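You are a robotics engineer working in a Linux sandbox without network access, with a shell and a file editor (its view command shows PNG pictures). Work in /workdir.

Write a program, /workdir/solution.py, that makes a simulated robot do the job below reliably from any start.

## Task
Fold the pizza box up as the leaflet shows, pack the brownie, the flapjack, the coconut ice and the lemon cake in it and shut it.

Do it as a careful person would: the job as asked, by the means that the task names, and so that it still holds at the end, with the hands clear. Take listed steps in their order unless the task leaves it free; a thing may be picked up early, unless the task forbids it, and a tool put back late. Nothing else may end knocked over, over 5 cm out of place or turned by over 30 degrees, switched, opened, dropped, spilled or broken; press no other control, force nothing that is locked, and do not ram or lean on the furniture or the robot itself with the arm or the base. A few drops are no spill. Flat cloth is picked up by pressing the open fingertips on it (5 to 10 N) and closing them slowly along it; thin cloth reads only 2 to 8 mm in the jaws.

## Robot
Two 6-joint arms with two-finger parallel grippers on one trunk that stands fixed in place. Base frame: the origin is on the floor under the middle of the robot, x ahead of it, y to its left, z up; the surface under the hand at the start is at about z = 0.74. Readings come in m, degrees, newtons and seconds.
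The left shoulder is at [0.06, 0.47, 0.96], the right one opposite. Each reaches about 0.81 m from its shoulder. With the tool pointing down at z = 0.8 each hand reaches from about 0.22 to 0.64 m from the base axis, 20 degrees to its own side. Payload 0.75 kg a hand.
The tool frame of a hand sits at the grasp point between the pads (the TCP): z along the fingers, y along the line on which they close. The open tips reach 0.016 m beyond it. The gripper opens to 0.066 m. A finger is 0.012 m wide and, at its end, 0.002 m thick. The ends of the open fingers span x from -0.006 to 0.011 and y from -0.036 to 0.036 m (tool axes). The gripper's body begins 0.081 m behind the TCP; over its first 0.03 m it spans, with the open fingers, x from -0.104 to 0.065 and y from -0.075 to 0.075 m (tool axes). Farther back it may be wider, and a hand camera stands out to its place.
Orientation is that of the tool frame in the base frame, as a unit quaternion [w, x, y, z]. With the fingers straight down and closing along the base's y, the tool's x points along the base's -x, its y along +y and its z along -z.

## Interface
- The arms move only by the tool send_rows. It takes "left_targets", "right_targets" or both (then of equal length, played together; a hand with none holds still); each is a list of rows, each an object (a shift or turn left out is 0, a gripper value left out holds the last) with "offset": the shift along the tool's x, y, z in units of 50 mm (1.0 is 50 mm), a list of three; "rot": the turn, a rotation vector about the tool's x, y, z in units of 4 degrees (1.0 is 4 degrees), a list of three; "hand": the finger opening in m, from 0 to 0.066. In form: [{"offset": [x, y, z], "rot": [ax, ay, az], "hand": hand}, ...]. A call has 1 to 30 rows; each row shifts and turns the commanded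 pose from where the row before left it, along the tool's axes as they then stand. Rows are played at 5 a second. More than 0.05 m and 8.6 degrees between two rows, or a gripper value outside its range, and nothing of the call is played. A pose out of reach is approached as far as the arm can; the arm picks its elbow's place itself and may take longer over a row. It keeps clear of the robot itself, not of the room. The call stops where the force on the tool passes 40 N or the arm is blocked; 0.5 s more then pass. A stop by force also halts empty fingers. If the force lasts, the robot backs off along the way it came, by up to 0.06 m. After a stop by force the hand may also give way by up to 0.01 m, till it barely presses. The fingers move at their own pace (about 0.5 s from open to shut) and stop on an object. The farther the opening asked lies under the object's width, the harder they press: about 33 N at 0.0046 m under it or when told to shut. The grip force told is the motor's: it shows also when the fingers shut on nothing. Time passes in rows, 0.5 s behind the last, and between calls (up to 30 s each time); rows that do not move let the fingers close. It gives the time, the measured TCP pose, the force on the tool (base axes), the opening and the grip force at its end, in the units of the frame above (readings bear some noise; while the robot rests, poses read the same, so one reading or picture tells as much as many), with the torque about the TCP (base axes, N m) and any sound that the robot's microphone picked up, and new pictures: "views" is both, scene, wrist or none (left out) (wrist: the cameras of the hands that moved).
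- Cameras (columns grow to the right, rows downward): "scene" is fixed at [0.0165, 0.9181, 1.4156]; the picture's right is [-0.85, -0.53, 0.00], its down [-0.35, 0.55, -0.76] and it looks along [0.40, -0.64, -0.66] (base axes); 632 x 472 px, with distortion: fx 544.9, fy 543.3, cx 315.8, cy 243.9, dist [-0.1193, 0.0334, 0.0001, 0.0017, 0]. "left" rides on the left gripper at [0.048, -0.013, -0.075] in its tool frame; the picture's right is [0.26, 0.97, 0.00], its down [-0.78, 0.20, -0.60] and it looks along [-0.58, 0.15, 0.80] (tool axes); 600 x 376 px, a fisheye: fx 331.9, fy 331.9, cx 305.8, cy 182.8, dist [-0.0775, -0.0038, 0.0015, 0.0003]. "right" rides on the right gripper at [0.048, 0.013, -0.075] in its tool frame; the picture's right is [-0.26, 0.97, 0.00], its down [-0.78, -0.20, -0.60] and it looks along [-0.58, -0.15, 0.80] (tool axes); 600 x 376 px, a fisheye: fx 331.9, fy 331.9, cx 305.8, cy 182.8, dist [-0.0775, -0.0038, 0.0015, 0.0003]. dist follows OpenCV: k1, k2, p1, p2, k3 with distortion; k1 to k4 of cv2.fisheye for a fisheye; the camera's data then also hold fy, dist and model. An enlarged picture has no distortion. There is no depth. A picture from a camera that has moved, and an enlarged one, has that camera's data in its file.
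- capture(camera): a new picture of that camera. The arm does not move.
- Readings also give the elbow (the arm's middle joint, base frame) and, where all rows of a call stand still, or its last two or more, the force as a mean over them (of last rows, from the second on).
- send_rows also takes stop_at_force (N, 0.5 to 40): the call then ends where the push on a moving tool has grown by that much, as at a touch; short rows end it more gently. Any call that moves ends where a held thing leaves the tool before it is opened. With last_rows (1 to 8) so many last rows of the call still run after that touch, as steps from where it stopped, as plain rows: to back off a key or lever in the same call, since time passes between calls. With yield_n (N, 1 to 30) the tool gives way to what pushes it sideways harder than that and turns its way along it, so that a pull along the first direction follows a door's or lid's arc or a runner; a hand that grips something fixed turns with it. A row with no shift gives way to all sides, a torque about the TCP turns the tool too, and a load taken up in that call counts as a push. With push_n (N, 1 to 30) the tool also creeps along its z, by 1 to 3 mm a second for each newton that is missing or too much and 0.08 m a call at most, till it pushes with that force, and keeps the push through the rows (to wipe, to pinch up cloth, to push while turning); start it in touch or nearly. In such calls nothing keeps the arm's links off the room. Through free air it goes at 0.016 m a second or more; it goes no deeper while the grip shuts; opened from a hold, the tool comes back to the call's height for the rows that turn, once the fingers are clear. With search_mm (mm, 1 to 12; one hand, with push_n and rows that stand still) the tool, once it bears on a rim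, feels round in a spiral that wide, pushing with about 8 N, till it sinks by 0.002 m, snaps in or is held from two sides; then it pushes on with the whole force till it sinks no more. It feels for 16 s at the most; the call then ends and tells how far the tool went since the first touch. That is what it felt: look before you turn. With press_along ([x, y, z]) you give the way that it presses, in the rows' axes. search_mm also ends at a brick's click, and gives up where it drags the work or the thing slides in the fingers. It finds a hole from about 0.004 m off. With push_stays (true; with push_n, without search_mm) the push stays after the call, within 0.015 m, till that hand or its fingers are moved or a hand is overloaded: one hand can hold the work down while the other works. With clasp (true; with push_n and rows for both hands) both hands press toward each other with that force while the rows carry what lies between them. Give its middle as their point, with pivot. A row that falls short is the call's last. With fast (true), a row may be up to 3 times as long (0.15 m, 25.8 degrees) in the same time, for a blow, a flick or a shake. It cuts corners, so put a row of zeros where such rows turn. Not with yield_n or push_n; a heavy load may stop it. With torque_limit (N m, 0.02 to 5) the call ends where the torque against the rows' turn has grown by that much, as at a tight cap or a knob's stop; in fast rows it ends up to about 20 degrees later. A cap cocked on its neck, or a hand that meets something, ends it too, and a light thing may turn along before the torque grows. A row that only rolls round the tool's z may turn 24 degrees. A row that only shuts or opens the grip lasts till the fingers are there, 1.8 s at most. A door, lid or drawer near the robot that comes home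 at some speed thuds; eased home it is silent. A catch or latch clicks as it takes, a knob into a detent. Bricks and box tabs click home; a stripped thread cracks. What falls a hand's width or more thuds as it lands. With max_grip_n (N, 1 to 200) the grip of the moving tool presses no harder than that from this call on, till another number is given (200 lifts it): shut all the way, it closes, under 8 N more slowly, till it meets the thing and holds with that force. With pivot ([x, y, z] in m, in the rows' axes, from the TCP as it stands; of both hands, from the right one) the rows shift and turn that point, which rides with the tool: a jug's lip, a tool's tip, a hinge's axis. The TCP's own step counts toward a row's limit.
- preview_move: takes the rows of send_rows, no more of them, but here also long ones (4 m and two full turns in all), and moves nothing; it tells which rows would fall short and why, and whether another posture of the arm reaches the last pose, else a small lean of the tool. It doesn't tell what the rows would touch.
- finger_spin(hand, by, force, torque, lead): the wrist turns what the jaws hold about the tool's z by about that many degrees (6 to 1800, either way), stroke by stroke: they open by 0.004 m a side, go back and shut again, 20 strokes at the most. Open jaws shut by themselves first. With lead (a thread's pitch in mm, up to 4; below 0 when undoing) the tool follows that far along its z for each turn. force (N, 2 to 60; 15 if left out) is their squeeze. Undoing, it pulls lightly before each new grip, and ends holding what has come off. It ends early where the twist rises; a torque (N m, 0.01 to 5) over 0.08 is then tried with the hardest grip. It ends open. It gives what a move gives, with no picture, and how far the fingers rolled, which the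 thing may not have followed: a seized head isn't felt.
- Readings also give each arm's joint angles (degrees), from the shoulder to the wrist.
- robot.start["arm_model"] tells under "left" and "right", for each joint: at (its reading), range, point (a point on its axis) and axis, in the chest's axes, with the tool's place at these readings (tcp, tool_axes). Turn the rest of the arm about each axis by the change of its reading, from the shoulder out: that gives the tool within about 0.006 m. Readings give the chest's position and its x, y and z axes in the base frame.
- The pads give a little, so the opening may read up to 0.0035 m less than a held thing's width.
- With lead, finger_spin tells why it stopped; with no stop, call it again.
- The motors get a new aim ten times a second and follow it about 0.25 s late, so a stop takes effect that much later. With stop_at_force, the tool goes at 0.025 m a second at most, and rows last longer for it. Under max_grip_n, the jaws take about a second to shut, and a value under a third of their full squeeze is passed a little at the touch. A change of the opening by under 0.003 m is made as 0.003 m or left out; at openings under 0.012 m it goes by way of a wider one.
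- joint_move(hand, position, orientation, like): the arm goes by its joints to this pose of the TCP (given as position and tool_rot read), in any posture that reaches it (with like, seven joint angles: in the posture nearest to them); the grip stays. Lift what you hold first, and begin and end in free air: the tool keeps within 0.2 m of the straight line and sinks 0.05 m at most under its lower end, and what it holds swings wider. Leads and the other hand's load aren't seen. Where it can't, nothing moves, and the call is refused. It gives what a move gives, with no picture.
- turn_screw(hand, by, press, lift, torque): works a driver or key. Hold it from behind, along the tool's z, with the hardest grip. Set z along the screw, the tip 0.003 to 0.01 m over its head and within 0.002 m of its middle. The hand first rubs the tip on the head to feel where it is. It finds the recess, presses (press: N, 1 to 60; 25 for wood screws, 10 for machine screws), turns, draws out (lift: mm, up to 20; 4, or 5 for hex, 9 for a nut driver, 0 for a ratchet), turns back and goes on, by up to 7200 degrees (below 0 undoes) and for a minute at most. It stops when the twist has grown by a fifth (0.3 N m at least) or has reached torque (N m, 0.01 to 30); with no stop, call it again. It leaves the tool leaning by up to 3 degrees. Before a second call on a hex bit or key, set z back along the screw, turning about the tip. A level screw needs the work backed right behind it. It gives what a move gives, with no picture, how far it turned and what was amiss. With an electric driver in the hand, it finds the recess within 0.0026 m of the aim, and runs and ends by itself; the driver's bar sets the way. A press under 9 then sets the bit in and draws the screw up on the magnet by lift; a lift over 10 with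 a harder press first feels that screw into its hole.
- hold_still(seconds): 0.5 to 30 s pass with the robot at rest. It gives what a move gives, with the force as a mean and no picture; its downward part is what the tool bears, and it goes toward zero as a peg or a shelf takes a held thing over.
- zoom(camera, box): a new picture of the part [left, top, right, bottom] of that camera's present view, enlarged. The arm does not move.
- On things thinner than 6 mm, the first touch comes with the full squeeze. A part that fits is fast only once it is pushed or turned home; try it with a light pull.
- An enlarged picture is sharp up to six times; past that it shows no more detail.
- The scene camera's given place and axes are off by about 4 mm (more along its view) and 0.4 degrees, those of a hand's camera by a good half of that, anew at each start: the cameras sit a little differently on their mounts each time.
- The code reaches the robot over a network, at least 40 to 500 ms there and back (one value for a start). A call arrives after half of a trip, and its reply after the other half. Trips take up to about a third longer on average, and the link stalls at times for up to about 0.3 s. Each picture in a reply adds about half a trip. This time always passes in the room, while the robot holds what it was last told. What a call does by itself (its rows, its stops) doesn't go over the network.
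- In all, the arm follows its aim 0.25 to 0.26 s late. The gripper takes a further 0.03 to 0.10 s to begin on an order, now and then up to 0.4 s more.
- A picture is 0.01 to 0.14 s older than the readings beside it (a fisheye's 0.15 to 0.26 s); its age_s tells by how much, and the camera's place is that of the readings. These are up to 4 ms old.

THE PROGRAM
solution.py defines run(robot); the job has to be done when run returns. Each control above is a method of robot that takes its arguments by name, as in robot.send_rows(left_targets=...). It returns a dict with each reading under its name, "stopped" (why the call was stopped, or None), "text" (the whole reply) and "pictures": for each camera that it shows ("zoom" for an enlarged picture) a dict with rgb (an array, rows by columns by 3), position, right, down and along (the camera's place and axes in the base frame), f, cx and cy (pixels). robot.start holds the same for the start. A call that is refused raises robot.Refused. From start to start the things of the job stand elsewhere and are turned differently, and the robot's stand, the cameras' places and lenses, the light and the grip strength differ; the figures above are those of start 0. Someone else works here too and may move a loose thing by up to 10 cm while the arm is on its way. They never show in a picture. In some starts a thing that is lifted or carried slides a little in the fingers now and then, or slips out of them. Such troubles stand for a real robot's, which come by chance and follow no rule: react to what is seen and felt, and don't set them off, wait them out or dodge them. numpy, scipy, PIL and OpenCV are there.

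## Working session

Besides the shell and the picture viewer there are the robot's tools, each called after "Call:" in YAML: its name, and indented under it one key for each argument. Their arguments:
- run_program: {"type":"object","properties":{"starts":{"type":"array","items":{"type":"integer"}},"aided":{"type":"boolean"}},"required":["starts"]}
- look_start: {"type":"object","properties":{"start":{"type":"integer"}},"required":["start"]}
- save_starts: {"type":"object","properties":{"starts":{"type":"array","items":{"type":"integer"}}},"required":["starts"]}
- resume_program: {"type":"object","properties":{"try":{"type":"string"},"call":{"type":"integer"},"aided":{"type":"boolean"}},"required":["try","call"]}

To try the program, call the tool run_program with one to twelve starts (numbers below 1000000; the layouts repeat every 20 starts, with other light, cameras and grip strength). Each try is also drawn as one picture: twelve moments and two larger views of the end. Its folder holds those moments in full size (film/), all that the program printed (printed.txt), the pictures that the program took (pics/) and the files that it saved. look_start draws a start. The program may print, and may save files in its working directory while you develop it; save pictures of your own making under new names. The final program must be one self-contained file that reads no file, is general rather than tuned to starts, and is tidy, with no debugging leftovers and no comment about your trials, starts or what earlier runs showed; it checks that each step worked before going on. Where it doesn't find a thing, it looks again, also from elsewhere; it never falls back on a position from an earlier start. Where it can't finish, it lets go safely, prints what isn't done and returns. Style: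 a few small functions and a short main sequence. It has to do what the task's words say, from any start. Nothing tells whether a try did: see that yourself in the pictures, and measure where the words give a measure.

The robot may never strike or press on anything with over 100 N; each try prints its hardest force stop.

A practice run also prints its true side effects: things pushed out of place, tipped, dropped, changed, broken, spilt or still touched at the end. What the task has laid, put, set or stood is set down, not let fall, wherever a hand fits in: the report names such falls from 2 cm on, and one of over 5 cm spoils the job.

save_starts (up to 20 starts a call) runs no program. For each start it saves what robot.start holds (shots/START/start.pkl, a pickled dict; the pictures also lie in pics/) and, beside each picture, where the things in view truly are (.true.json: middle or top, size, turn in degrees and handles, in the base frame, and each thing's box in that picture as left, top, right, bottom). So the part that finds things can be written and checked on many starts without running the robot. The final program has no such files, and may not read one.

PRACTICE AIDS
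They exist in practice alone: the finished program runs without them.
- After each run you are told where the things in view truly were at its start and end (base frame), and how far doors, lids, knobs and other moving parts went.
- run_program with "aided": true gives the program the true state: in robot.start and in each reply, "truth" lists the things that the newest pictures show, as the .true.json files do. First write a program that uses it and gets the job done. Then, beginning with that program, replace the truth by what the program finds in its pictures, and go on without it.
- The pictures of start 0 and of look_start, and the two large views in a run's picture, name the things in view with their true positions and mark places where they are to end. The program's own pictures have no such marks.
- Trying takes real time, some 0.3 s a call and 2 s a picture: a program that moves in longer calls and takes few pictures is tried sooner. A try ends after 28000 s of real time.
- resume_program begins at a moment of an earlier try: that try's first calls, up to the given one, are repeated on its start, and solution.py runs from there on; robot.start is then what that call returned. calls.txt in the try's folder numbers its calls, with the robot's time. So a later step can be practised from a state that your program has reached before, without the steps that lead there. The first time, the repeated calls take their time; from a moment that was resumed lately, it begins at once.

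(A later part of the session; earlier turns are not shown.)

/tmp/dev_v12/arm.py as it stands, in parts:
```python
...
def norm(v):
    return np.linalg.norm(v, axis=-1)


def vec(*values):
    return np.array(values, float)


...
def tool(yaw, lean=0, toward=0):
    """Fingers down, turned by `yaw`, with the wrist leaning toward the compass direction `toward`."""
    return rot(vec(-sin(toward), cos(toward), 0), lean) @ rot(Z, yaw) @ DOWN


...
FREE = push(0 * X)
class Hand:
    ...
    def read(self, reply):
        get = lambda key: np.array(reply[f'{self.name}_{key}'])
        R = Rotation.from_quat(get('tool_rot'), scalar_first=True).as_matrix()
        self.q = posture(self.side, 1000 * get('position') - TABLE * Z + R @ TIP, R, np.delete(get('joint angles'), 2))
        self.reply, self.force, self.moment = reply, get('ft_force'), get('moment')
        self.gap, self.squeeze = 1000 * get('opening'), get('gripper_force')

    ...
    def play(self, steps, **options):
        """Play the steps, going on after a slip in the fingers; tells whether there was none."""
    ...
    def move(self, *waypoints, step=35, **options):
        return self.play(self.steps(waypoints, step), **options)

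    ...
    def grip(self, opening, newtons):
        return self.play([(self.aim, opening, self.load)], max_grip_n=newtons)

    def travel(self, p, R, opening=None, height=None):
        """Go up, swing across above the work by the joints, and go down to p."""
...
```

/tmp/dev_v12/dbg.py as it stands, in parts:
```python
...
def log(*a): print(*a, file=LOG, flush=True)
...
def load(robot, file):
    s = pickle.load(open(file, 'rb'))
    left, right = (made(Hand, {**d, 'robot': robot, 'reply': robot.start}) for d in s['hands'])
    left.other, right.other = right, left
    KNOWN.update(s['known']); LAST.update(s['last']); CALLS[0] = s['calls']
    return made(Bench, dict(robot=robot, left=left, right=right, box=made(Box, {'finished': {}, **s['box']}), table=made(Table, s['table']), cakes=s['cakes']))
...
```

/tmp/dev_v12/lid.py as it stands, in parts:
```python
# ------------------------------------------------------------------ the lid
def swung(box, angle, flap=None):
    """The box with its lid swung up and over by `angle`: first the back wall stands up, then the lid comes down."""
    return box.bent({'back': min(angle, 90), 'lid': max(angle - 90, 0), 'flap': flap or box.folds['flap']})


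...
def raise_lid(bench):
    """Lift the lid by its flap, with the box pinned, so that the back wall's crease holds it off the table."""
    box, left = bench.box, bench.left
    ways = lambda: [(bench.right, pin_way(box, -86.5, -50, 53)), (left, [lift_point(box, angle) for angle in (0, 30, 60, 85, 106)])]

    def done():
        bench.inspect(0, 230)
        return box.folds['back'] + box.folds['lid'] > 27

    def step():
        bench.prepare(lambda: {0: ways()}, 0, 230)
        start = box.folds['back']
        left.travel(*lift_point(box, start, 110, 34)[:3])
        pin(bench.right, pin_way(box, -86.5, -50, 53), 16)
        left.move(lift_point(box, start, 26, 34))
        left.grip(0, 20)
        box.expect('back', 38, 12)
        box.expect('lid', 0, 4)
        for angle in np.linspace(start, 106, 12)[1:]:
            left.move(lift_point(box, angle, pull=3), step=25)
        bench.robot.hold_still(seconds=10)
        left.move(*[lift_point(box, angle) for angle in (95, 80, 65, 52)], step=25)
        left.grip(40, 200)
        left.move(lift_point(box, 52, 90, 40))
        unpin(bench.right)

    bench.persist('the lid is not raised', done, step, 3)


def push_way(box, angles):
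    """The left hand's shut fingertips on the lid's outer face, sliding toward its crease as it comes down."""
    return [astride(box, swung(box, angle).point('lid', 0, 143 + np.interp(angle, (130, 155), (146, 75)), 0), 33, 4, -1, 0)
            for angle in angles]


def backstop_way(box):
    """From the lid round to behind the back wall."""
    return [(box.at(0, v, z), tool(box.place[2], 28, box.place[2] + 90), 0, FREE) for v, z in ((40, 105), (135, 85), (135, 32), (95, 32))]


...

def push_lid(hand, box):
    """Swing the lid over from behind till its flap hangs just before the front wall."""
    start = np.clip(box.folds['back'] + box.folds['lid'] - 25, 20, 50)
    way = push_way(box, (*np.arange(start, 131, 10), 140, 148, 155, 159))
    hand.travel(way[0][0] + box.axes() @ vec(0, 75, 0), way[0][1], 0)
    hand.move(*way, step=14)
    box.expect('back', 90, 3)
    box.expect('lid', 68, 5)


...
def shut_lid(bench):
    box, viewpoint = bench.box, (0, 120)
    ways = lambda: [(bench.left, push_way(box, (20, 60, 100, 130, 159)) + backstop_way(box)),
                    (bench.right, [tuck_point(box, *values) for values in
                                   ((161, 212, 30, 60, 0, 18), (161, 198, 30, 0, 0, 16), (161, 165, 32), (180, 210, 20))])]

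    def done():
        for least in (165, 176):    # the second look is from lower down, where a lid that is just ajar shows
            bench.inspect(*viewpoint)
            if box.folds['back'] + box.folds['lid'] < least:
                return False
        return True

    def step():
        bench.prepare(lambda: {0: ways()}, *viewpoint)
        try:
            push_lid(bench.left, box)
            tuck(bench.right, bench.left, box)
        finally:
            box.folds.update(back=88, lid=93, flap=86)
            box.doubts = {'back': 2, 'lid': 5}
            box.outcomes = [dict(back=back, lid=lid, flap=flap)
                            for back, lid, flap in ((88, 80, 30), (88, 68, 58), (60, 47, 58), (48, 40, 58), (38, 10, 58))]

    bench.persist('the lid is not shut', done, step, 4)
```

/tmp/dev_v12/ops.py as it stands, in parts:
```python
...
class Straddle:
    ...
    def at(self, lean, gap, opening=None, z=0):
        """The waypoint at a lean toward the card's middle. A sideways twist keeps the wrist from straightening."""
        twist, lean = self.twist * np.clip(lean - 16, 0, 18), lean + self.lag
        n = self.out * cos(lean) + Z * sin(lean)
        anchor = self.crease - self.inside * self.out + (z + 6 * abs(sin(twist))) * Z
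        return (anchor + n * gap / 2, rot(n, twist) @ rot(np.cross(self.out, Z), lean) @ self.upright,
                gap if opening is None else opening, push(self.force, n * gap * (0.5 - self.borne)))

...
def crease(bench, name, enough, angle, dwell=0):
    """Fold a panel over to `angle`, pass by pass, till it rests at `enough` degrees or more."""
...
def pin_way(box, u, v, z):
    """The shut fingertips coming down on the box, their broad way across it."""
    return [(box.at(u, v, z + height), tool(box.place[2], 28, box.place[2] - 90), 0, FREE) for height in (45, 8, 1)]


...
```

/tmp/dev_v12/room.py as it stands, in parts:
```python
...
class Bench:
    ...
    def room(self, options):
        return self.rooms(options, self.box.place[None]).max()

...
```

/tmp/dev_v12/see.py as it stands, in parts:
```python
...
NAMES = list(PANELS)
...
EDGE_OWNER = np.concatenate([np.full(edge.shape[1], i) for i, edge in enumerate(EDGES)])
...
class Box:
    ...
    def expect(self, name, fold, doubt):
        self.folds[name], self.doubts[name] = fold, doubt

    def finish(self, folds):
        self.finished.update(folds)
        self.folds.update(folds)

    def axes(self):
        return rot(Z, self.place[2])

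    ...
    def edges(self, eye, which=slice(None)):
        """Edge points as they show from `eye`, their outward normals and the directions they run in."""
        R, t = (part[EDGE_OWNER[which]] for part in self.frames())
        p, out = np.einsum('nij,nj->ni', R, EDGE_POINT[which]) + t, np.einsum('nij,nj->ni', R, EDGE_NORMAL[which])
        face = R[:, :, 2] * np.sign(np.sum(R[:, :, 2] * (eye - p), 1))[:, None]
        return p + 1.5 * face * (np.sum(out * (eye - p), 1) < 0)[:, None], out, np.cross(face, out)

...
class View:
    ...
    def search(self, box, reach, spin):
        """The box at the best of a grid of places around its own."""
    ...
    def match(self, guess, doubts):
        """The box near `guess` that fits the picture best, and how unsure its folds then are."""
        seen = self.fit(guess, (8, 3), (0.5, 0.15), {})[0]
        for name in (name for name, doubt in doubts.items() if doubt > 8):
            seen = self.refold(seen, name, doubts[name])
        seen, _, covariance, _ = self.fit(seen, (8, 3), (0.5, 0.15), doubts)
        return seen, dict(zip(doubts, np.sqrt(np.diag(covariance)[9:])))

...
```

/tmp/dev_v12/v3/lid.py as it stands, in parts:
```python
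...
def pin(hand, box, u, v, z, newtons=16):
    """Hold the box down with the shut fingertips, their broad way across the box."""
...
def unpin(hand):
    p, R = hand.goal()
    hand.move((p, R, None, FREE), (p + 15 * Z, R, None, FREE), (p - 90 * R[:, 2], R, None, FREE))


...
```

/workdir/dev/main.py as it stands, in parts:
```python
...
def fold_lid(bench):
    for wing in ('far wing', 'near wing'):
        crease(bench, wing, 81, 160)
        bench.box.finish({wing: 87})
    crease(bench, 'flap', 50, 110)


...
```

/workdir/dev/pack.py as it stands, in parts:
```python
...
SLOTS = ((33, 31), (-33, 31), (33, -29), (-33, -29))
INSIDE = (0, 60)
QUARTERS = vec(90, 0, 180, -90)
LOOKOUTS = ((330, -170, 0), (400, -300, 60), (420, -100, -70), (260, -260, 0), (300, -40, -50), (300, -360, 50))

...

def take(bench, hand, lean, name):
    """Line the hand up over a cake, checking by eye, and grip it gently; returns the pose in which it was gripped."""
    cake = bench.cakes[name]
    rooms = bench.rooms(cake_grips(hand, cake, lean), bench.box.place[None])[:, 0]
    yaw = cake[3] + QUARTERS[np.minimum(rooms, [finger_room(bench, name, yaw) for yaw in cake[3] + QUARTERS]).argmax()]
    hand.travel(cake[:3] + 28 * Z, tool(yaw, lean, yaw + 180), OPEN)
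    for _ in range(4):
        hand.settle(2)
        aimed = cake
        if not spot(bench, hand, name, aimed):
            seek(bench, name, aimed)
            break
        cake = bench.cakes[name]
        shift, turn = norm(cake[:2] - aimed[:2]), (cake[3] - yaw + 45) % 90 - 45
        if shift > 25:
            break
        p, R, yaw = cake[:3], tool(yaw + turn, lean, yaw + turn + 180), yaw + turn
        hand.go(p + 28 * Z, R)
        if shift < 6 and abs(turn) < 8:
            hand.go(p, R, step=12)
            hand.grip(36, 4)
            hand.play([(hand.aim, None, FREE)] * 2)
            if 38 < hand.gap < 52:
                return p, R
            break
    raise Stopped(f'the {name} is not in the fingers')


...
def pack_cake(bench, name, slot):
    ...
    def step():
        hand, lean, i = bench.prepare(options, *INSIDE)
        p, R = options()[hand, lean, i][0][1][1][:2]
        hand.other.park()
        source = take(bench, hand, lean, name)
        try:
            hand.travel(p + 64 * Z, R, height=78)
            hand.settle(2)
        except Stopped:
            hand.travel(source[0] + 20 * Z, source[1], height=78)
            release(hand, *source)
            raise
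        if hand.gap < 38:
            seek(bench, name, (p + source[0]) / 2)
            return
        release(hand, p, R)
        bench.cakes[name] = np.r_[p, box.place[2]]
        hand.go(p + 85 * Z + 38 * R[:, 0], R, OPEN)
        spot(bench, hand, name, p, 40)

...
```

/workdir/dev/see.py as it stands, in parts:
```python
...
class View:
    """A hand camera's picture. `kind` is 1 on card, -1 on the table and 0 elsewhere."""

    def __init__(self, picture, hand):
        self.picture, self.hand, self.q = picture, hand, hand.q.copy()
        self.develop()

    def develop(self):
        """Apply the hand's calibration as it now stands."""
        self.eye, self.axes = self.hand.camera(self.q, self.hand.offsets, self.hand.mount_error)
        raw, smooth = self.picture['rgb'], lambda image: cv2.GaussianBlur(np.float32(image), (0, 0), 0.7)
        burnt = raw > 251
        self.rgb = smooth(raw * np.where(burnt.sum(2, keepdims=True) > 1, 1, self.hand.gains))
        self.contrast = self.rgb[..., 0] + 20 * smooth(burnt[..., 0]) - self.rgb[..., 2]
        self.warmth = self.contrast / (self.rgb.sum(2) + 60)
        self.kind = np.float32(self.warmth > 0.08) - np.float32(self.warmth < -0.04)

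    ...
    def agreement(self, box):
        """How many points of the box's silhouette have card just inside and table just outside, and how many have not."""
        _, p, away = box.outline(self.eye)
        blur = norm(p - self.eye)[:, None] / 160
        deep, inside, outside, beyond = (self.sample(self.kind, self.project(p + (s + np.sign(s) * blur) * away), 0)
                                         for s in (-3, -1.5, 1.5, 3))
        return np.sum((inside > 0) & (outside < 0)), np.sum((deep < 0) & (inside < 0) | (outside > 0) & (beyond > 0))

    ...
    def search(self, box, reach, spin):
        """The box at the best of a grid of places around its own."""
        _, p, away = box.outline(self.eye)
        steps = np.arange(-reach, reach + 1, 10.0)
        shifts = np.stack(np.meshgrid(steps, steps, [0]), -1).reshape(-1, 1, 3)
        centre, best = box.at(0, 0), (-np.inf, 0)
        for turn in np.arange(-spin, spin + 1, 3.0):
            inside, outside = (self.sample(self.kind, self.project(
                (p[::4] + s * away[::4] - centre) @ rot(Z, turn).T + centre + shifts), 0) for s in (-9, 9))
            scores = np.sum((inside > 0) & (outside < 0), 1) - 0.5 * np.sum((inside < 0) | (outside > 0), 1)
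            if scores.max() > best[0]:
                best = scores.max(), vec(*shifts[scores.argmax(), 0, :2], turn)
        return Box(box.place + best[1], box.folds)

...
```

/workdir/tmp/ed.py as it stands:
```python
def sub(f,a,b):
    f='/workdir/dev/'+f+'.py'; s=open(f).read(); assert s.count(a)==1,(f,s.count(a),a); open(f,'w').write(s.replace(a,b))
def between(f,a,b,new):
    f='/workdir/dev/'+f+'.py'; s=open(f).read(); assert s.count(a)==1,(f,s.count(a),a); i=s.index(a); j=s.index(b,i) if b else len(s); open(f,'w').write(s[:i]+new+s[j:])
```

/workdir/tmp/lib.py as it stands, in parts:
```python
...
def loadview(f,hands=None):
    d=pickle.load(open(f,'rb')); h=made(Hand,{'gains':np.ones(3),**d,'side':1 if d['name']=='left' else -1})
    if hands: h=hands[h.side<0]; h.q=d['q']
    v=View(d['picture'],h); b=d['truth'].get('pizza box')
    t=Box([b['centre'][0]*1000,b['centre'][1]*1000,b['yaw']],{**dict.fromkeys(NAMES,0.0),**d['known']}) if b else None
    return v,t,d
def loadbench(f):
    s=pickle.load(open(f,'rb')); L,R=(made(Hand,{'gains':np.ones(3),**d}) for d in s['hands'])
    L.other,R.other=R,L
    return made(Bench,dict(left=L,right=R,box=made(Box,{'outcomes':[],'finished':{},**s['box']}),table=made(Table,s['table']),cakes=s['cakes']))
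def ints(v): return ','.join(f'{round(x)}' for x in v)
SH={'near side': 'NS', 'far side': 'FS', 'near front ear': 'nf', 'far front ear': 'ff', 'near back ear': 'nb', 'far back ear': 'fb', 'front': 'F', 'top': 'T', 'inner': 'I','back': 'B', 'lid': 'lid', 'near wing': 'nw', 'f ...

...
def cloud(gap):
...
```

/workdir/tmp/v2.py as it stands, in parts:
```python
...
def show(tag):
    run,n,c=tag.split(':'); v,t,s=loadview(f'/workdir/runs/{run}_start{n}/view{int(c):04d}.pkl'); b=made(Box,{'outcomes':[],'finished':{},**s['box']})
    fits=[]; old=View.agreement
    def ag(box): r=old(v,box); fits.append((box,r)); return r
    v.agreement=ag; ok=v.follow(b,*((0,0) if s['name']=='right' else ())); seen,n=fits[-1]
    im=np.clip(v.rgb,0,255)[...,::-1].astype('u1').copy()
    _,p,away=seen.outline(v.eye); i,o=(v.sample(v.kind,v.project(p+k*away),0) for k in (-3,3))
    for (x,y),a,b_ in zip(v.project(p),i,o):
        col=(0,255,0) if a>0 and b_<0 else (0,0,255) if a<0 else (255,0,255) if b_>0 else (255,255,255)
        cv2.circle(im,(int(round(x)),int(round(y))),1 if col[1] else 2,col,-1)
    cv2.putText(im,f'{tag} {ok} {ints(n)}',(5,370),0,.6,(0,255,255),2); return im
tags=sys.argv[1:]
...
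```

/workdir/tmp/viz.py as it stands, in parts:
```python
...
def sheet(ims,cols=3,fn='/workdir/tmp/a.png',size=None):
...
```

```bash
cd /workdir && cat tmp/v1.py; grep -n -B22 -A22 'thud' runs/075_start213/log.txt | cut -c1-200; cat runs/075_start213/printed.txt | tail -20; grep -c . runs/075_start213/calls.txt; sed -n 1000,1012p runs/075_start213/calls.txt | cut -c1-300
```

```text
"""v1.py RUNS [filter]: offline follow over all saved views that were followed"""
exec(open('/workdir/tmp/lib.py').read())
from multiprocessing import Pool
def jobs(runs):
    for run in runs:
        for d in sorted(glob.glob(f'/workdir/runs/{run}_start*')):
            stage=''; gauge=np.zeros(3)
            for l in open(d+'/log.txt'):
                if l.startswith('--- '): stage=l[4:].strip()
                if 'cal place' in l: gauge=np.array(l.split('[')[1].strip(']\n').split(),float)
                m=re.match(r'\s+(seen|UNSEEN) (\d+)',l)
                if m: yield d,int(m[2]),stage,m[1]=='seen',gauge
def one(job):
    d,c,stage,was,gauge=job
    v,t,s=loadview(f'{d}/view{c:04d}.pkl'); b=made(Box,{'outcomes':[],'finished':{},**s['box']}); b0=Box(b.place,b.folds)
    fits=[]; old=View.agreement
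    def ag(self,box): r=old(self,box); fits.append((box,r)); return r
    v.agreement=lambda box: ag(v,box)
    ok=v.follow(b,*((0,0) if s['name']=='right' else ()))
    seen,n=fits[-1]
    e=seen.place-t.place-gauge
    fe={SH[k]:round(seen.folds[k]-t.folds[k]) for k in NAMES if abs(seen.folds[k]-t.folds[k])>8 and (k in s['box']['doubts'] or abs(seen.folds[k]-b0.folds[k])>3)}
    return dict(tag=d.split('/')[-1].replace('_start',':')+f':{c}',stage=stage,was=was,ok=ok,n=n,e=e,fe=fe,hand=s['name'],prior=b0.place-t.place-gauge)
if __name__=='__main__':
    J=list(jobs(sys.argv[1].split(',')))
    if sys.argv[2:]: J=[j for j in J if eval(sys.argv[2],dict(stage=j[2],was=j[3],i=j[1]))]
    with Pool(2) as p: R=p.map(one,J,8)
    pickle.dump(R,open('/workdir/tmp/v1.pkl','wb'))
    for r in R: r['good']=norm(r['e'][:2])<7 and abs(r['e'][2])<2.5
    for st in dict.fromkeys(r['stage'] for r in R):
        S=[r for r in R if r['stage']==st]
        print(st,len(S),'ok',sum(r['ok'] for r in S),'rejected good',sum(not r['ok'] and r['good'] for r in S),'accepted bad',sum(r['ok'] and not r['good'] for r in S),'rms',np.sqrt(np.mean([r['e']**2 for r in S if r['ok']],0)))
1117-  seen 981 [325,57,-9] e-2,5,1 n108,0 F=90 T=77 I=102 B=38 lid=-1 fl=51(+12) NS=89 nw=91(-4) nf=90 nb=97 FS=89 fw=82(+5) ff=90 fb=97
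1118-  room 19 50 
1119-l#982 @332,121,217 e1,0,-1 F-3,3,-1 M-7,-3 a0,2 g66.0/0
1120-l#983 @332,121,217 e1,0,-2 F-2,3,0 M-3,-1 a1,1 g66.0/0
1121-  seen 984 [325,57,-9] e-2,5,1 n105,0 F=90 T=77 I=102 B=38 lid=-1 fl=51(+12) NS=89 nw=91(-4) nf=90 nb=97 FS=89 fw=82(+5) ff=90 fb=97
1122-  room 20 50 ['right',24,0]
1123-l#985 @280,410,270 e2,-1,1 F2,-1,1 M-1,3 a0,-3 g66.0/0
1124-r#986 @420,-162,110 e1,0,-1 F-4,-2,0 M-4,1 a-3,1 g66.0/0
1125-r#987 @420,-162,47 e0,0,-2 F0,0,0 M1,3 a1,2 g66.0/0
1126-r#988 @420,-162,47 e-1,-1,-2 F-2,-2,-1 M2,-1 a-1,4 g66.0/0
1127-r#989 @420,-162,47 e0,0,1 F-4,-2,1 M3,-6 a0,3 g66.0/0
1128-r#990 @420,-162,47 e0,1,1 F-3,-2,0 M6,0 a0,3 g66.0/0
1129-  cake brow seen 991 425,-163,19,82 e6,5,2
1130-r#992 @425,-163,47 e-1,1,1 F-3,-3,-1 M0,-4 a1,3 g66.0/0
1131-r#993 @425,-163,19 e-1,1,0 F0,0,1 M3,-3 a0,4 g66.0/0
1132-r#994 @425,-163,19 e-2,0,-1 F-2,0,-1 M-5,-1 a-1,5 g43.7/4
1133-r#995 @425,-163,19 e-1,-1,-1 F0,0,1 M1,1 a-2,5 g38.5/1
1134-r#996 @294,97,78 e0,-1,-4 F0,-1,1 M-5,-1 a-7,3 g37.7/4
1135-r#997 @294,97,78 e0,-1,-5 F-1,-1,-1 M2,-2 a-6,3 g37.7/5
1136-r#998 @294,97,78 e1,1,3 F1,0,-2 M1,3 a-2,1 g37.7/5
1137-r#999 @294,97,78 e0,1,2 F2,5,-2 M-5,-5 a0,2 g37.7/5
1138-  MOVED brownie [0.298, 0.097, 0.823] [0.298, 0.094, 0.754] -99.0 0
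1139:  HEARD 1000 ['heard: thud']
1140:r#1000 @330,-93,170 e2,2,-3 F2,3,1 M2,-2 a1,-2 g65.8/0 heard: thud
1141-r#1001 @330,-93,170 e1,0,-3 F2,3,0 M5,0 a-1,-1 g65.8/0
1142-  cake brow UNSEEN 1002 425,-163,19,82 e127,-257,2
1143-r#1003 @293,-60,170 e1,-1,-2 F-2,-3,-1 M-2,-2 a-4,1 g65.8/0
1144-r#1004 @293,-60,170 e1,-1,-2 F-2,-3,-1 M3,3 a-4,0 g65.8/0
1145-  cake brow seen 1005 296,97,14,82 e-2,3,2
1146-r#1006 @280,-410,210 e0,-1,0 F1,1,1 M-3,2 a0,-3 g65.8/0
1147-l#1007 @331,121,217 e1,2,-1 F-2,2,-2 M4,0 a-1,0 g66.0/0
1148-l#1008 @331,121,217 e2,1,-1 F-2,2,0 M7,7 a-1,0 g66.0/0
1149-  seen 1009 [325,57,-9] e-2,4,1 n117,0 F=90 T=77 I=102 B=38 lid=-1 fl=51(+12) NS=89 nw=91(-4) nf=90 nb=97 FS=89 fw=82(+5) ff=90 fb=97
1150-l#1010 @331,121,217 e2,1,-1 F-2,3,-1 M1,-2 a1,3 g66.0/0
1151-l#1011 @331,121,217 e3,1,-1 F-1,4,-1 M-3,-1 a1,1 g66.0/0
1152-  seen 1012 [325,57,-9] e-2,5,1 n110,0 F=90 T=77 I=102 B=38 lid=-1 fl=51(+12) NS=89 nw=91(-4) nf=90 nb=97 FS=89 fw=82(+5) ff=90 fb=97
1153-  room 19 50 ['right',24,0]
1154-l#1013 @280,410,270 e3,-1,2 F1,0,1 M-4,-3 a-2,-3 g66.0/0
1155-r#1014 @334,-150,110 e0,-1,0 F-3,-2,0 M-3,-2 a0,0 g65.8/0
1156-r#1015 @334,-150,47 e-1,-2,1 F0,0,1 M-2,4 a-2,2 g65.8/0
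1157-r#1016 @334,-150,47 e-1,-1,-1 F-2,-1,1 M-1,-9 a0,3 g65.8/0
1158-r#1017 @334,-150,47 e0,0,-1 F-2,-2,0 M1,-6 a0,3 g65.8/0
1159-  cake flap seen 1018 341,-151,19,82 e7,4,0
1160-r#1019 @341,-151,47 e0,1,0 F-2,-2,0 M4,-7 a-1,1 g65.8/0
1161-r#1020 @341,-151,47 e0,1,0 F-2,-3,0 M3,-4 a-1,1 g65.8/0
1162-  cake flap seen 1021 340,-151,19,84 e6,4,2
1128
1000 1667.0 s send_rows
1001 1667.9 s send_rows
1002 1668.1 s capture
1003 1670.5 s send_rows
1004 1671.5 s send_rows
1005 1671.6 s capture
1006 1675.5 s send_rows
1007 1679.0 s send_rows
1008 1680.0 s send_rows
1009 1680.4 s capture
1010 1681.8 s send_rows
1011 1682.7 s send_rows
1012 1682.9 s capture
```

```bash
cd /workdir && cat > tmp/g1.py <<'EOF'
import glob,re
for d in sorted(glob.glob('/workdir/runs/07[25]_start*')):
    t=open(d+'/log.txt').read().split('--- pack')
    if len(t)<2: continue
    L=t[1].split('--- shut')[0].split('\n'); out=[]; name=''
    for i,l in enumerate(L):
        m=re.match(r'  cake (\w+) seen',l)
        if m: name=m[1]
        if re.match(r'[lr]#\d+ @\S+,19 .* g[345]',l) and re.search(r'g6',L[i-1]):
            g=[re.search(r' g(\S+)',x)[1] for x in L[i:i+8] if re.match(r'[lr]#',x)]
            out.append(name+' '+' '.join(g[:3]))
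    print(d[-12:],' | '.join(out))
EOF
python3 tmp/g1.py; python3 - <<'EOF'
import pickle
s=pickle.load(open('/workdir/runs/075_start213/ck_pack.pkl','rb'))
for k in ('brownie','flapjack','coconut ice','lemon cake'): print(s['last'][k])
EOF
```

```text
072_start160 brow 42.5/6 41.8/4 41.4/3 | flap 42.5/5 42.2/4 42.2/3 | coco 42.5/5 42.2/3 41.8/3 | lemo 42.5/4 42.2/2 42.2/3
072_start161 brow 42.8/2 42.6/3 42.6/2 | flap 44.4/5 42.0/2 42.0/3 | coco 43.1/2 42.9/2 42.1/2 | lemo 44.5/5 42.5/4 42.0/3
072_start162 brow 42.6/4 42.2/3 42.2/2 | flap 43.9/0 41.4/3 41.4/4 | coco 43.3/8 41.4/3 41.4/3 | lemo 41.6/4 41.4/4 41.4/3
072_start163 brow 42.3/5 41.6/2 41.6/3 | flap 42.8/3 42.6/2 39.6/5 | coco 42.5/6 41.6/3 41.6/3 | lemo 42.5/6 41.6/3 41.6/3
072_start165 brow 42.7/5 42.0/2 42.0/2 | flap 43.3/6 41.9/3 41.9/2 | coco 44.0/8 42.3/3 41.7/3 | lemo 42.6/5 41.9/2 41.7/3
072_start166 brow 42.9/4 42.3/3 42.3/2 | flap 43.5/6 42.3/3 42.3/2 | coco 42.9/4 39.6/5 39.6/5 | lemo 43.2/8 41.7/4 41.4/2
072_start172 brow 43.7/6 39.4/1 39.1/5 | flap 44.2/1 41.8/3 41.8/2 | coco 44.4/6 40.3/2 40.6/4 | lemo 42.7/6 40.8/4 40.8/4
072_start175 brow 43.2/4 38.7/2 39.8/4 | flap 43.4/7 42.3/3 42.1/3 | coco 43.3/8 41.7/3 41.6/3 | lemo 42.6/3 42.3/3 42.3/2
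072_start177 brow 43.5/8 41.8/3 41.6/3 | flap 44.3/8 42.4/2 41.3/3 | coco 43.5/6 42.4/3 39.4/5 | lemo 42.4/3 42.1/2 42.1/4
072_start178 brow 44.0/8 42.2/3 42.2/2 | flap 42.8/4 42.2/3 42.2/3 | coco 43.1/5 42.5/2 42.2/2 | lemo 44.0/7 40.6/10 40.9/4
072_start179 brow 43.3/5 42.4/2 39.4/6 | flap 42.8/4 42.4/3 42.3/3 | coco 42.9/4 42.3/3 42.3/2 | lemo 43.3/3 41.3/3 41.3/4
075_start201 brow 43.0/2 42.0/3 42.0/3 | flap 44.9/6 42.0/3 42.0/2 | coco 44.1/5 42.2/4 42.0/4 | lemo 44.9/6 42.8/2 42.0/3
075_start204 brow 43.7/5 39.9/4 39.9/5 | flap 43.7/3 42.6/3 39.5/5 | coco 42.8/3 42.4/3 41.8/3 | lemo 43.7/9 41.8/3 41.8/3
075_start208 brow 43.0/3 43.0/2 42.7/2 | flap 42.7/3 42.7/3 42.5/2 | coco 44.4/6 42.7/2 42.7/2 | lemo 42.7/4 42.5/2 42.2/2
075_start209 brow 43.6/6 42.5/2 39.6/5 | flap 44.3/8 38.5/10 38.9/5 | coco 42.5/5 41.8/3 41.8/3 | lemo 43.6/6 42.5/3 42.1/2
075_start210 brow 41.2/3 41.2/4 41.2/3 | flap 43.9/6 39.1/10 40.0/4 | coco 41.5/4 41.6/3 41.6/3 | lemo 43.2/5 42.5/2 39.8/5
075_start211 brow 44.4/5 42.3/3 42.3/3 | flap 43.2/3 42.3/2 42.3/3 | coco 42.6/3 42.3/2 42.3/2 | lemo 42.9/2 42.0/3 42.0/2
075_start212 brow 43.5/8 41.8/3 41.8/3 | flap 42.9/7 41.6/3 41.6/3 | coco 43.5/6 41.6/3 41.3/2 | lemo 44.3/8 42.4/2 42.4/2
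075_start213 brow 43.7/4 38.5/1 37.7/4 | flap 42.5/5 41.8/3 41.8/3 | coco 43.7/8 42.3/2 42.3/3 | lemo 43.7/5 39.8/4 39.8/5
075_start214 brow 43.7/5 41.7/3 41.7/3 | flap 43.7/6 41.7/3 41.7/3 | coco 45.1/1 42.6/2 42.6/3 | lemo 44.0/6 40.0/5 40.0/5
075_start215 brow 44.1/6 38.6/10 39.4/5 | flap 42.9/4 42.3/3 42.3/2 | coco 42.6/6 41.5/3 41.5/3 | lemo 42.6/5 42.3/2 42.0/3
{'name': 'brownie', 'centre': [0.298, 0.094, 0.754], 'size': [0.048, 0.048, 0.022], 'yaw': -99.0, 'tilt': 0, 'foot_top_z': [0.743, 0.764]}
{'name': 'flapjack', 'centre': [0.362, 0.086, 0.754], 'size': [0.048, 0.048, 0.022], 'yaw': -99.0, 'tilt': 0, 'foot_top_z': [0.743, 0.764]}
{'name': 'coconut ice', 'centre': [0.288, 0.036, 0.754], 'size': [0.048, 0.048, 0.022], 'yaw': -98.0, 'tilt': 0, 'foot_top_z': [0.743, 0.764]}
{'name': 'lemon cake', 'centre': [0.354, 0.026, 0.754], 'size': [0.048, 0.048, 0.022], 'yaw': -99.0, 'tilt': 0, 'foot_top_z': [0.743, 0.764]}
```

```bash
cd /workdir && grep -h -A6 'injected drop' runs/*/log.txt | cut -c1-120 | head -24; cat > tmp/p1.py <<'EOF'
exec(open('/workdir/tmp/lib.py').read())
from scipy.spatial import cKDTree
def pw(box,u,v,z,lean): return [(box.at(u, v, z + height), tool(box.place[2], lean, box.place[2] - 90), 0, FREE) for height in (45, 8, 1)]
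b=loadbench('/workdir/runs/075_start204/ck_pack.pkl')
own=np.isin(EDGE_OWNER,[NAMES.index(n) for n in ('lid','flap','near wing','far wing')])
for lean in (28,34,40):
    p,R,*_=pw(b.box,0,-85,55,lean)[-1]; T=cKDTree(p+cloud(0)@R.T)
    print(lean,[(a,round(min(T.query(swung(b.box,a,f).edges(Z)[0][own])[0].min() for f in (48,62)))) for a in (115,120,125,130,135)])
for d in sorted(glob.glob('/workdir/runs/07[25]_start*/ck_pack.pkl')):
    b=loadbench(d); print(d[14:26],ints(b.box.place),[round(b.room({0:[(b.right,pw(b.box,u,-85,55,lean))]})) for lean in (28,34,40) for u in (0,-40)])
EOF
python3 tmp/p1.py
```

```text
  TROUBLE injected drop 0.3
  MOVED lemon cake [0.387, -0.004, 0.818] [0.387, -0.004, 0.751] -38.0 0
l#847 @384,1,78 e-1,0,-3 F3,-3,-1 M0,0 a2,1 g59.7/0
l#848 @384,1,78 e-2,1,-4 F1,-1,-1 M0,-1 a3,1 g34.7/0
l#849 @394,199,78 e-2,-1,-2 F0,0,1 M-6,0 a2,0 g34.7/0
l#850 @394,199,78 e0,0,-1 F-1,1,-1 M-2,-2 a3,1 g34.7/0
l#851 @280,410,270 e-1,-2,-1 F2,-1,2 M3,-1 a2,-1 g65.6/0
--
  TROUBLE injected drop 0.85
r#1060 @326,97,78 e-5,5,1 F2,5,-1 M-7,1 a2,-2 g60.5/0
r#1061 @326,97,78 e-5,3,0 F1,1,-1 M4,-1 a0,-2 g35.3/0
r#1062 @293,119,78 e-6,3,-1 F-3,-4,0 M2,-10 a1,1 g35.3/0
r#1063 @293,119,78 e3,0,-1 F0,3,-1 M4,-2 a0,1 g35.3/0
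r#1064 @293,119,78 e3,0,0 F2,4,-1 M4,-3 a0,0 g35.3/0
r#1065 @293,119,78 e2,-1,0 F2,6,-1 M-4,3 a0,0 g35.3/0
--
  TROUBLE injected drop 0.65
l#847 @390,57,78 e-3,-1,-1 F0,0,0 M2,0 a1,1 g60.2/0
l#848 @390,57,78 e-3,-1,-1 F-1,0,1 M2,2 a1,1 g35.3/0
l#849 @419,159,78 e-1,0,0 F-3,3,1 M-1,-3 a-2,1 g35.3/0
l#850 @280,410,270 e-1,0,2 F2,-1,2 M0,2 a-2,-3 g66.1/0
r#851 @348,-47,170 e-3,-2,0 F-2,-3,-1 M-3,-4 a-2,1 g65.8/0
r#852 @348,-47,170 e-2,-1,-1 F-3,-4,-1 M3,1 a-2,1 g65.8/0
--
28 [(115, 52), (120, 35), (125, 19), (130, 3), (135, 3)]
34 [(115, 63), (120, 46), (125, 29), (130, 12), (135, 2)]
40 [(115, 72), (120, 55), (125, 39), (130, 23), (135, 11)]
072_start160 300,60,8 [20, 20, 20, 20, 20, 20]
072_start161 317,87,-16 [18, 16, 6, 1, -1, -6]
072_start162 328,74,-17 [20, 19, 10, 5, 5, -1]
072_start163 331,93,-1 [20, 20, 20, 20, 20, 20]
072_start165 299,75,8 [20, 20, 20, 20, 20, 20]
072_start166 310,47,8 [20, 20, 20, 20, 20, 20]
072_start172 368,157,0 [20, 20, 20, 20, 20, 20]
072_start175 307,114,-24 [20, 5, 11, 3, -4, -1]
072_start177 329,45,-8 [20, 19, 18, 12, 18, 13]
072_start178 362,35,-8 [20, 20, 20, 18, 20, 18]
072_start179 343,65,-31 [18, 9, 3, 6, -66, -39]
075_start201 329,89,-31 [17, 8, 3, -1, -7, -5]
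075_start204 363,36,-7 [20, 20, 20, 15, 20, 15]
075_start208 358,20,0 [20, 20, 20, 20, 20, 20]
075_start209 320,48,0 [20, 20, 20, 20, 20, 20]
075_start210 315,48,0 [20, 20, 20, 20, 20, 20]
075_start211 314,52,-1 [20, 20, 20, 20, 20, 20]
075_start212 280,122,6 [20, 20, 20, 20, 20, 20]
075_start213 323,62,-8 [20, 20, 19, 13, 17, 12]
075_start214 328,50,-8 [20, 20, 20, 14, 19, 14]
075_start215 292,129,-7 [20, 20, 20, 16, 15, 8]
```

```bash
cd /workdir && cat > tmp/e.py <<'EOF'
from ed import *
sub('see','''"""A hand camera's picture. `kind` is 1 on card, -1 on the table and 0 elsewhere."""''','''"""A hand camera's picture. `kind` is 2 on card, 1 on card or warmly lit paper, -1 on the table and 0 elsewhere."""''')
sub('see',"self.kind = np.float32(self.warmth > 0.08) - np.float32(self.warmth < -0.04)","self.kind = np.float32(np.digitize(self.warmth, (-0.04, 0.08, 0.115)) - 1)")
sub('see',"(outside > 0) & (beyond > 0))","(outside > 1) & (beyond > 1))")
sub('see',"np.sum((inside < 0) | (outside > 0), 1)","np.sum((inside < 0) | (outside > 1), 1)")
sub('pack',"""            hand.grip(36, 4)
            hand.play([(hand.aim, None, FREE)] * 2)
            if 38 < hand.gap < 52:
""","""            hand.grip(SHUT_ON_CAKE, 4)
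            hand.play([(hand.aim, None, FREE)] * 2)
            if holds_cake(hand):
""")
sub('pack',"        if hand.gap < 38:\n","        if not holds_cake(hand):\n")
sub('pack',"INSIDE = (0, 60)\n","INSIDE = (0, 60)\nSHUT_ON_CAKE = 36\n")
sub('pack',"def take(bench, hand, lean, name):",'''def holds_cake(hand):
    return hand.gap < 52 and (hand.gap > SHUT_ON_CAKE + 0.5 or hand.squeeze > 2)


def take(bench, hand, lean, name):''')
sub('main',"""        crease(bench, wing, 81, 160)
        bench.box.finish({wing: 87})
""","""        crease(bench, wing, 81, 171, 5)
        bench.box.finish({wing: 93})
""")
sub('lid',"np.interp(angle, (130, 155), (146, 75))","np.interp(angle, (122, 155), (146, 75))")
between('lid',"def push_lid(hand, box):","    box.expect('back', 90, 3)",'''def push_lid(hand, other, box):
    """Swing the lid over from behind till its flap hangs just before the front wall.

    The other hand pins the box until the lid slants enough for the push to hold it down."""
    start = np.clip(box.folds['back'] + box.folds['lid'] - 25, 20, 50)
    way = push_way(box, np.linspace(start, 122, 10))
    hand.travel(way[0][0] + box.axes() @ vec(0, 75, 0), way[0][1], 0)
    pin(other, pin_way(box, *FRONT_RIM), 12)
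    hand.move(*way, step=14)
    unpin(other)
    hand.move(*push_way(box, (130, 140, 148, 155, 159)), step=14)
''')
sub('lid',"# ------------------------------------------------------------------ the lid\n","# ------------------------------------------------------------------ the lid\nSIDE_RIM, FRONT_RIM = (-86.5, -50, 53), (0, -85, 55)\n\n\n")
s=open('/workdir/dev/lid.py').read().replace("pin_way(box, -86.5, -50, 53)","pin_way(box, *SIDE_RIM)"); open('/workdir/dev/lid.py','w').write(s)
sub('lid',"push_lid(bench.left, box)","push_lid(bench.left, bench.right, box)")
sub('lid',"""backstop_way(box)),
                    (bench.right, [tuck""","""backstop_way(box)),
                    (bench.right, pin_way(box, *FRONT_RIM)),
                    (bench.right, [tuck""")
EOF
cd tmp && cat ed.py && python3 e.py && cd .. && grep -n "def push_lid" -A16 dev/lid.py && time python3 tmp/v1.py 075 'not was or i%9==0'
```

```text
def sub(f,a,b):
    f='/workdir/dev/'+f+'.py'; s=open(f).read(); assert s.count(a)==1,(f,s.count(a),a); open(f,'w').write(s.replace(a,b))
def between(f,a,b,new):
    f='/workdir/dev/'+f+'.py'; s=open(f).read(); assert s.count(a)==1,(f,s.count(a),a); i=s.index(a); j=s.index(b,i) if b else len(s); open(f,'w').write(s[:i]+new+s[j:])
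71:def push_lid(hand, other, box):
72-    """Swing the lid over from behind till its flap hangs just before the front wall.
73-
74-    The other hand pins the box until the lid slants enough for the push to hold it down."""
75-    start = np.clip(box.folds['back'] + box.folds['lid'] - 25, 20, 50)
76-    way = push_way(box, np.linspace(start, 122, 10))
77-    hand.travel(way[0][0] + box.axes() @ vec(0, 75, 0), way[0][1], 0)
78-    pin(other, pin_way(box, *FRONT_RIM), 12)
79-    hand.move(*way, step=14)
80-    unpin(other)
81-    hand.move(*push_way(box, (130, 140, 148, 155, 159)), step=14)
82-    box.expect('back', 90, 3)
83-    box.expect('lid', 68, 5)
84-
85-
86-def tuck(hand, other, box):
87-    """Take the lid over, bend its flap in behind the front wall with the other hand as a backstop, and press it shut."""
fold_sides 37 ok 36 rejected good 1 accepted bad 0 rms [1.2 1.8 0.5]
fold_ears 11 ok 11 rejected good 0 accepted bad 0 rms [1.5 1.5 0.3]
lock_front 5 ok 5 rejected good 0 accepted bad 0 rms [1.5 1.3 0.6]
fold_lid 48 ok 40 rejected good 8 accepted bad 0 rms [1.4 1.2 0.5]
raise_lid 3 ok 3 rejected good 0 accepted bad 0 rms [2.  2.  0.5]
pack 13 ok 13 rejected good 0 accepted bad 0 rms [2.  1.6 0.4]
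shut_lid 12 ok 9 rejected good 0 accepted bad 3 rms [7.2 2.8 0.4]
fold_front 13 ok 13 rejected good 0 accepted bad 0 rms [1.6 1.2 0.5]
real	0m58.979s
user	1m49.783s
sys	0m0.417s
```

```bash
cd /workdir && python3 - <<'EOF'
import pickle,numpy as np
for r in pickle.load(open('tmp/v1.pkl','rb')):
    if not r['ok'] or np.linalg.norm(r['e'][:2])>7 or r['fe']: print(r['tag'],r['stage'],r['was'],r['ok'],r['n'],r['e'].round(),r['fe'],r['prior'].round())
EOF
python3 tmp/v2.py 0
```

```text
075:201:666 fold_lid True True (np.int64(141), np.int64(13)) [-3.  0. -1.] {'F': -8} [-6.  1. -1.]
075:204:1075 shut_lid False False (np.int64(26), np.int64(74)) [ 8. 80. -1.] {'B': 16, 'lid': 66} [ 5. 75.  1.]
075:204:1091 shut_lid False False (np.int64(24), np.int64(72)) [ 8. 80.  1.] {'B': 16, 'lid': 65, 'fl': -10} [ 6. 75.  2.]
075:204:1107 shut_lid False False (np.int64(24), np.int64(64)) [ 3. 75.  0.] {'B': 15, 'lid': 62, 'fl': -11} [ 6. 69.  2.]
075:204:1116 shut_lid True True (np.int64(133), np.int64(0)) [-10.   7.   0.] {} [ 9. 87.  3.]
075:207:405 fold_lid False False (np.int64(38), np.int64(14)) [-1.  1. -0.] {} [-7.  3.  1.]
075:207:408 fold_lid False False (np.int64(54), np.int64(29)) [-2.  0. -0.] {} [-7.  3.  1.]
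075:207:431 fold_lid False False (np.int64(43), np.int64(20)) [-1. -1. -1.] {} [-9.  3. -0.]
075:207:434 fold_lid False False (np.int64(46), np.int64(31)) [-4. -1. -1.] {'FS': -12} [-9.  3. -0.]
075:207:449 fold_lid False False (np.int64(45), np.int64(24)) [-2. -2. -0.] {} [-9.  3. -0.]
075:207:452 fold_lid False False (np.int64(47), np.int64(28)) [-1. -1. -0.] {} [-9.  3. -0.]
075:208:513 lock_front True True (np.int64(170), np.int64(1)) [-1. -2. -0.] {'I': 9} [ 2. -1. -0.]
075:209:1044 shut_lid True True (np.int64(74), np.int64(1)) [10.  1.  0.] {} [-1.  2.  0.]
075:211:288 fold_ears True True (np.int64(185), np.int64(0)) [ 0.  3. -0.] {'nb': -10} [ 1.  2. -0.]
075:213:1098 shut_lid True True (np.int64(60), np.int64(5)) [16. -2.  0.] {} [2. 1. 0.]
075:215:1044 shut_lid True True (np.int64(113), np.int64(1)) [-3.  0. -1.] {'nw': 8} [-5. 19. -2.]
075:216:266 fold_sides False False (np.int64(61), np.int64(31)) [ 0. -3. -0.] {'FS': -31} [-1. -0.  0.]
075:216:460 fold_lid False False (np.int64(65), np.int64(21)) [-1. -2.  1.] {} [ 1. -0.  1.]
075:216:514 fold_lid False False (np.int64(59), np.int64(19)) [-1. -0.  1.] {} [ 3. -2.  1.]
```

View /workdir/tmp/a.png

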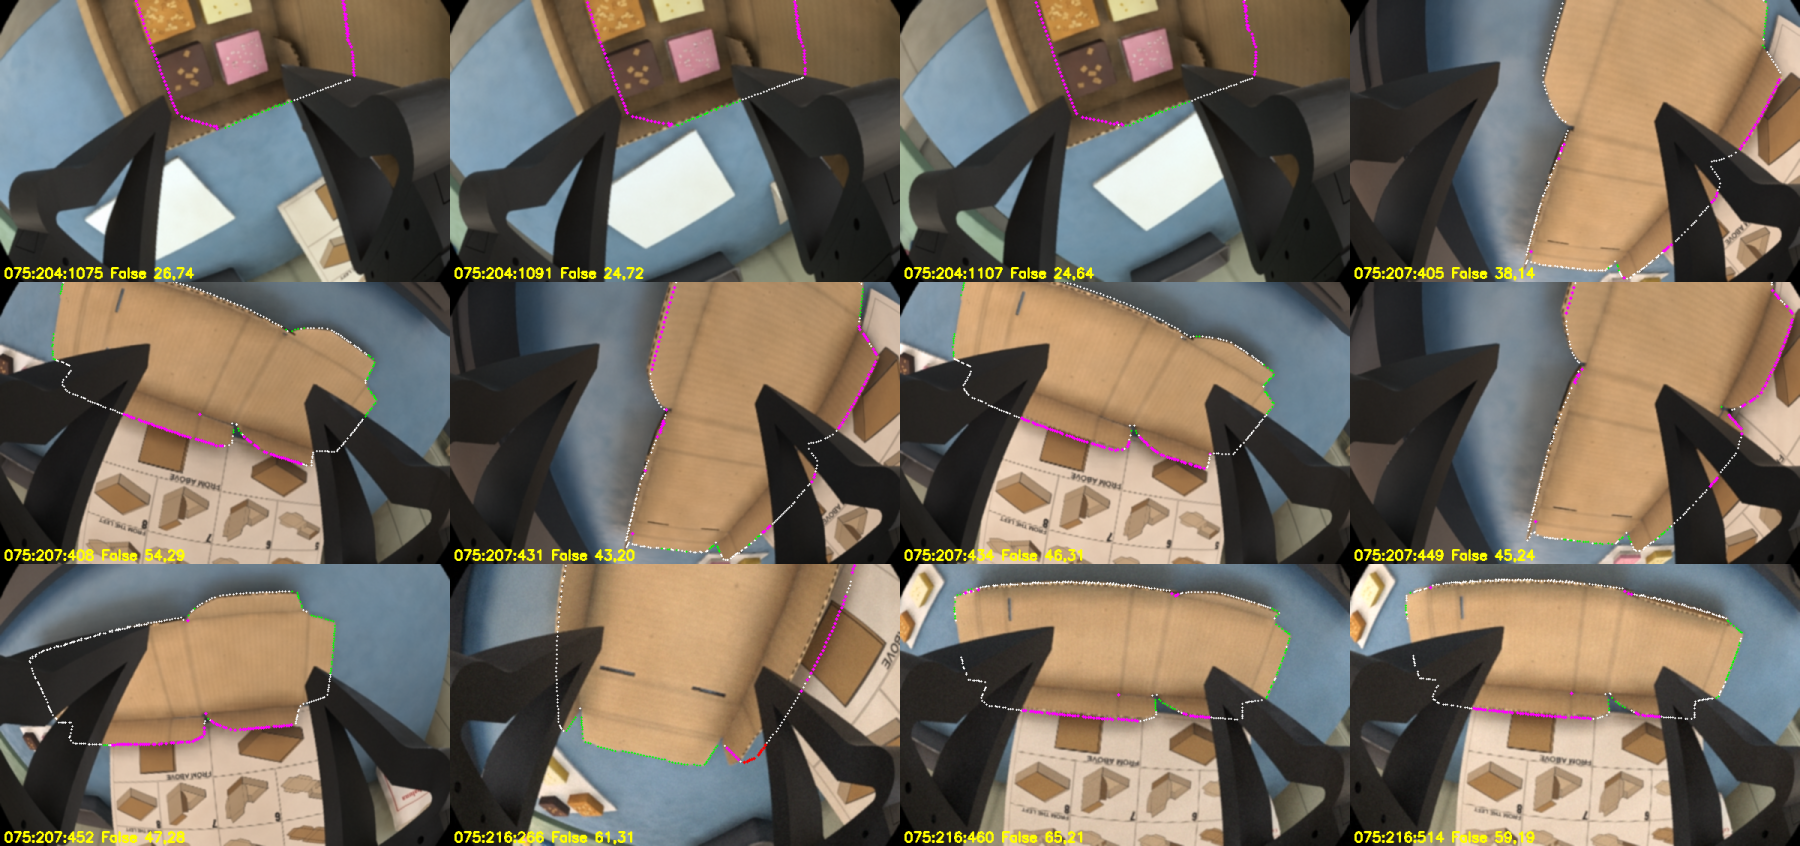

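```bash
cd /workdir && cat > tmp/c2.py <<'EOF'
exec(open('/workdir/tmp/lib.py').read())
ims=[]
for tag in sys.argv[1:]:
    run,n,c=tag.split(':'); v,t,s=loadview(f'/workdir/runs/{run}_start{n}/view{int(c):04d}.pkl')
    w=np.clip((v.warmth+0.12)/0.32,0,1); im=cv2.applyColorMap((w*255).astype('u1'),cv2.COLORMAP_TURBO)
    g=v.rgb[...,1]; im[g<45]=0; im[(g>=45)&(g<65)]//=2
    cv2.putText(im,tag,(5,370),0,.6,(255,255,255),2); ims.append(im)
bar=cv2.applyColorMap(np.tile(np.linspace(0,255,600).astype('u1'),(376,1)),cv2.COLORMAP_TURBO)
for k in np.arange(-12,21,4): cv2.putText(bar,str(k),(int((k+12)/32*570),200),0,.6,(255,255,255),2)
sheet(ims+[bar],3,size=(600,376))
EOF
python3 tmp/c2.py 075:207:405 075:207:408 075:216:460 075:216:266 075:213:1098 075:209:1044 070:103:177 072:177:500 2>&1 | tail -1; ls runs/070_start103/view0[12]* | head -8;  ls runs/072_start177/view05*|head -3
```

```text
FileNotFoundError: [Errno 2] No such file or directory: '/workdir/runs/070_start103/view0177.pkl'
runs/070_start103/view0101.pkl
runs/070_start103/view0104.pkl
runs/070_start103/view0124.pkl
runs/070_start103/view0146.pkl
runs/070_start103/view0149.pkl
runs/070_start103/view0183.pkl
runs/070_start103/view0186.pkl
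runs/070_start103/view0203.pkl
runs/072_start177/view0512.pkl
runs/072_start177/view0530.pkl
runs/072_start177/view0533.pkl
```

```bash
cd /workdir && python3 tmp/c2.py 075:207:405 075:207:408 075:216:460 075:216:266 075:213:1098 075:209:1044 070:103:186 072:177:512
```

```text
(no output)
```

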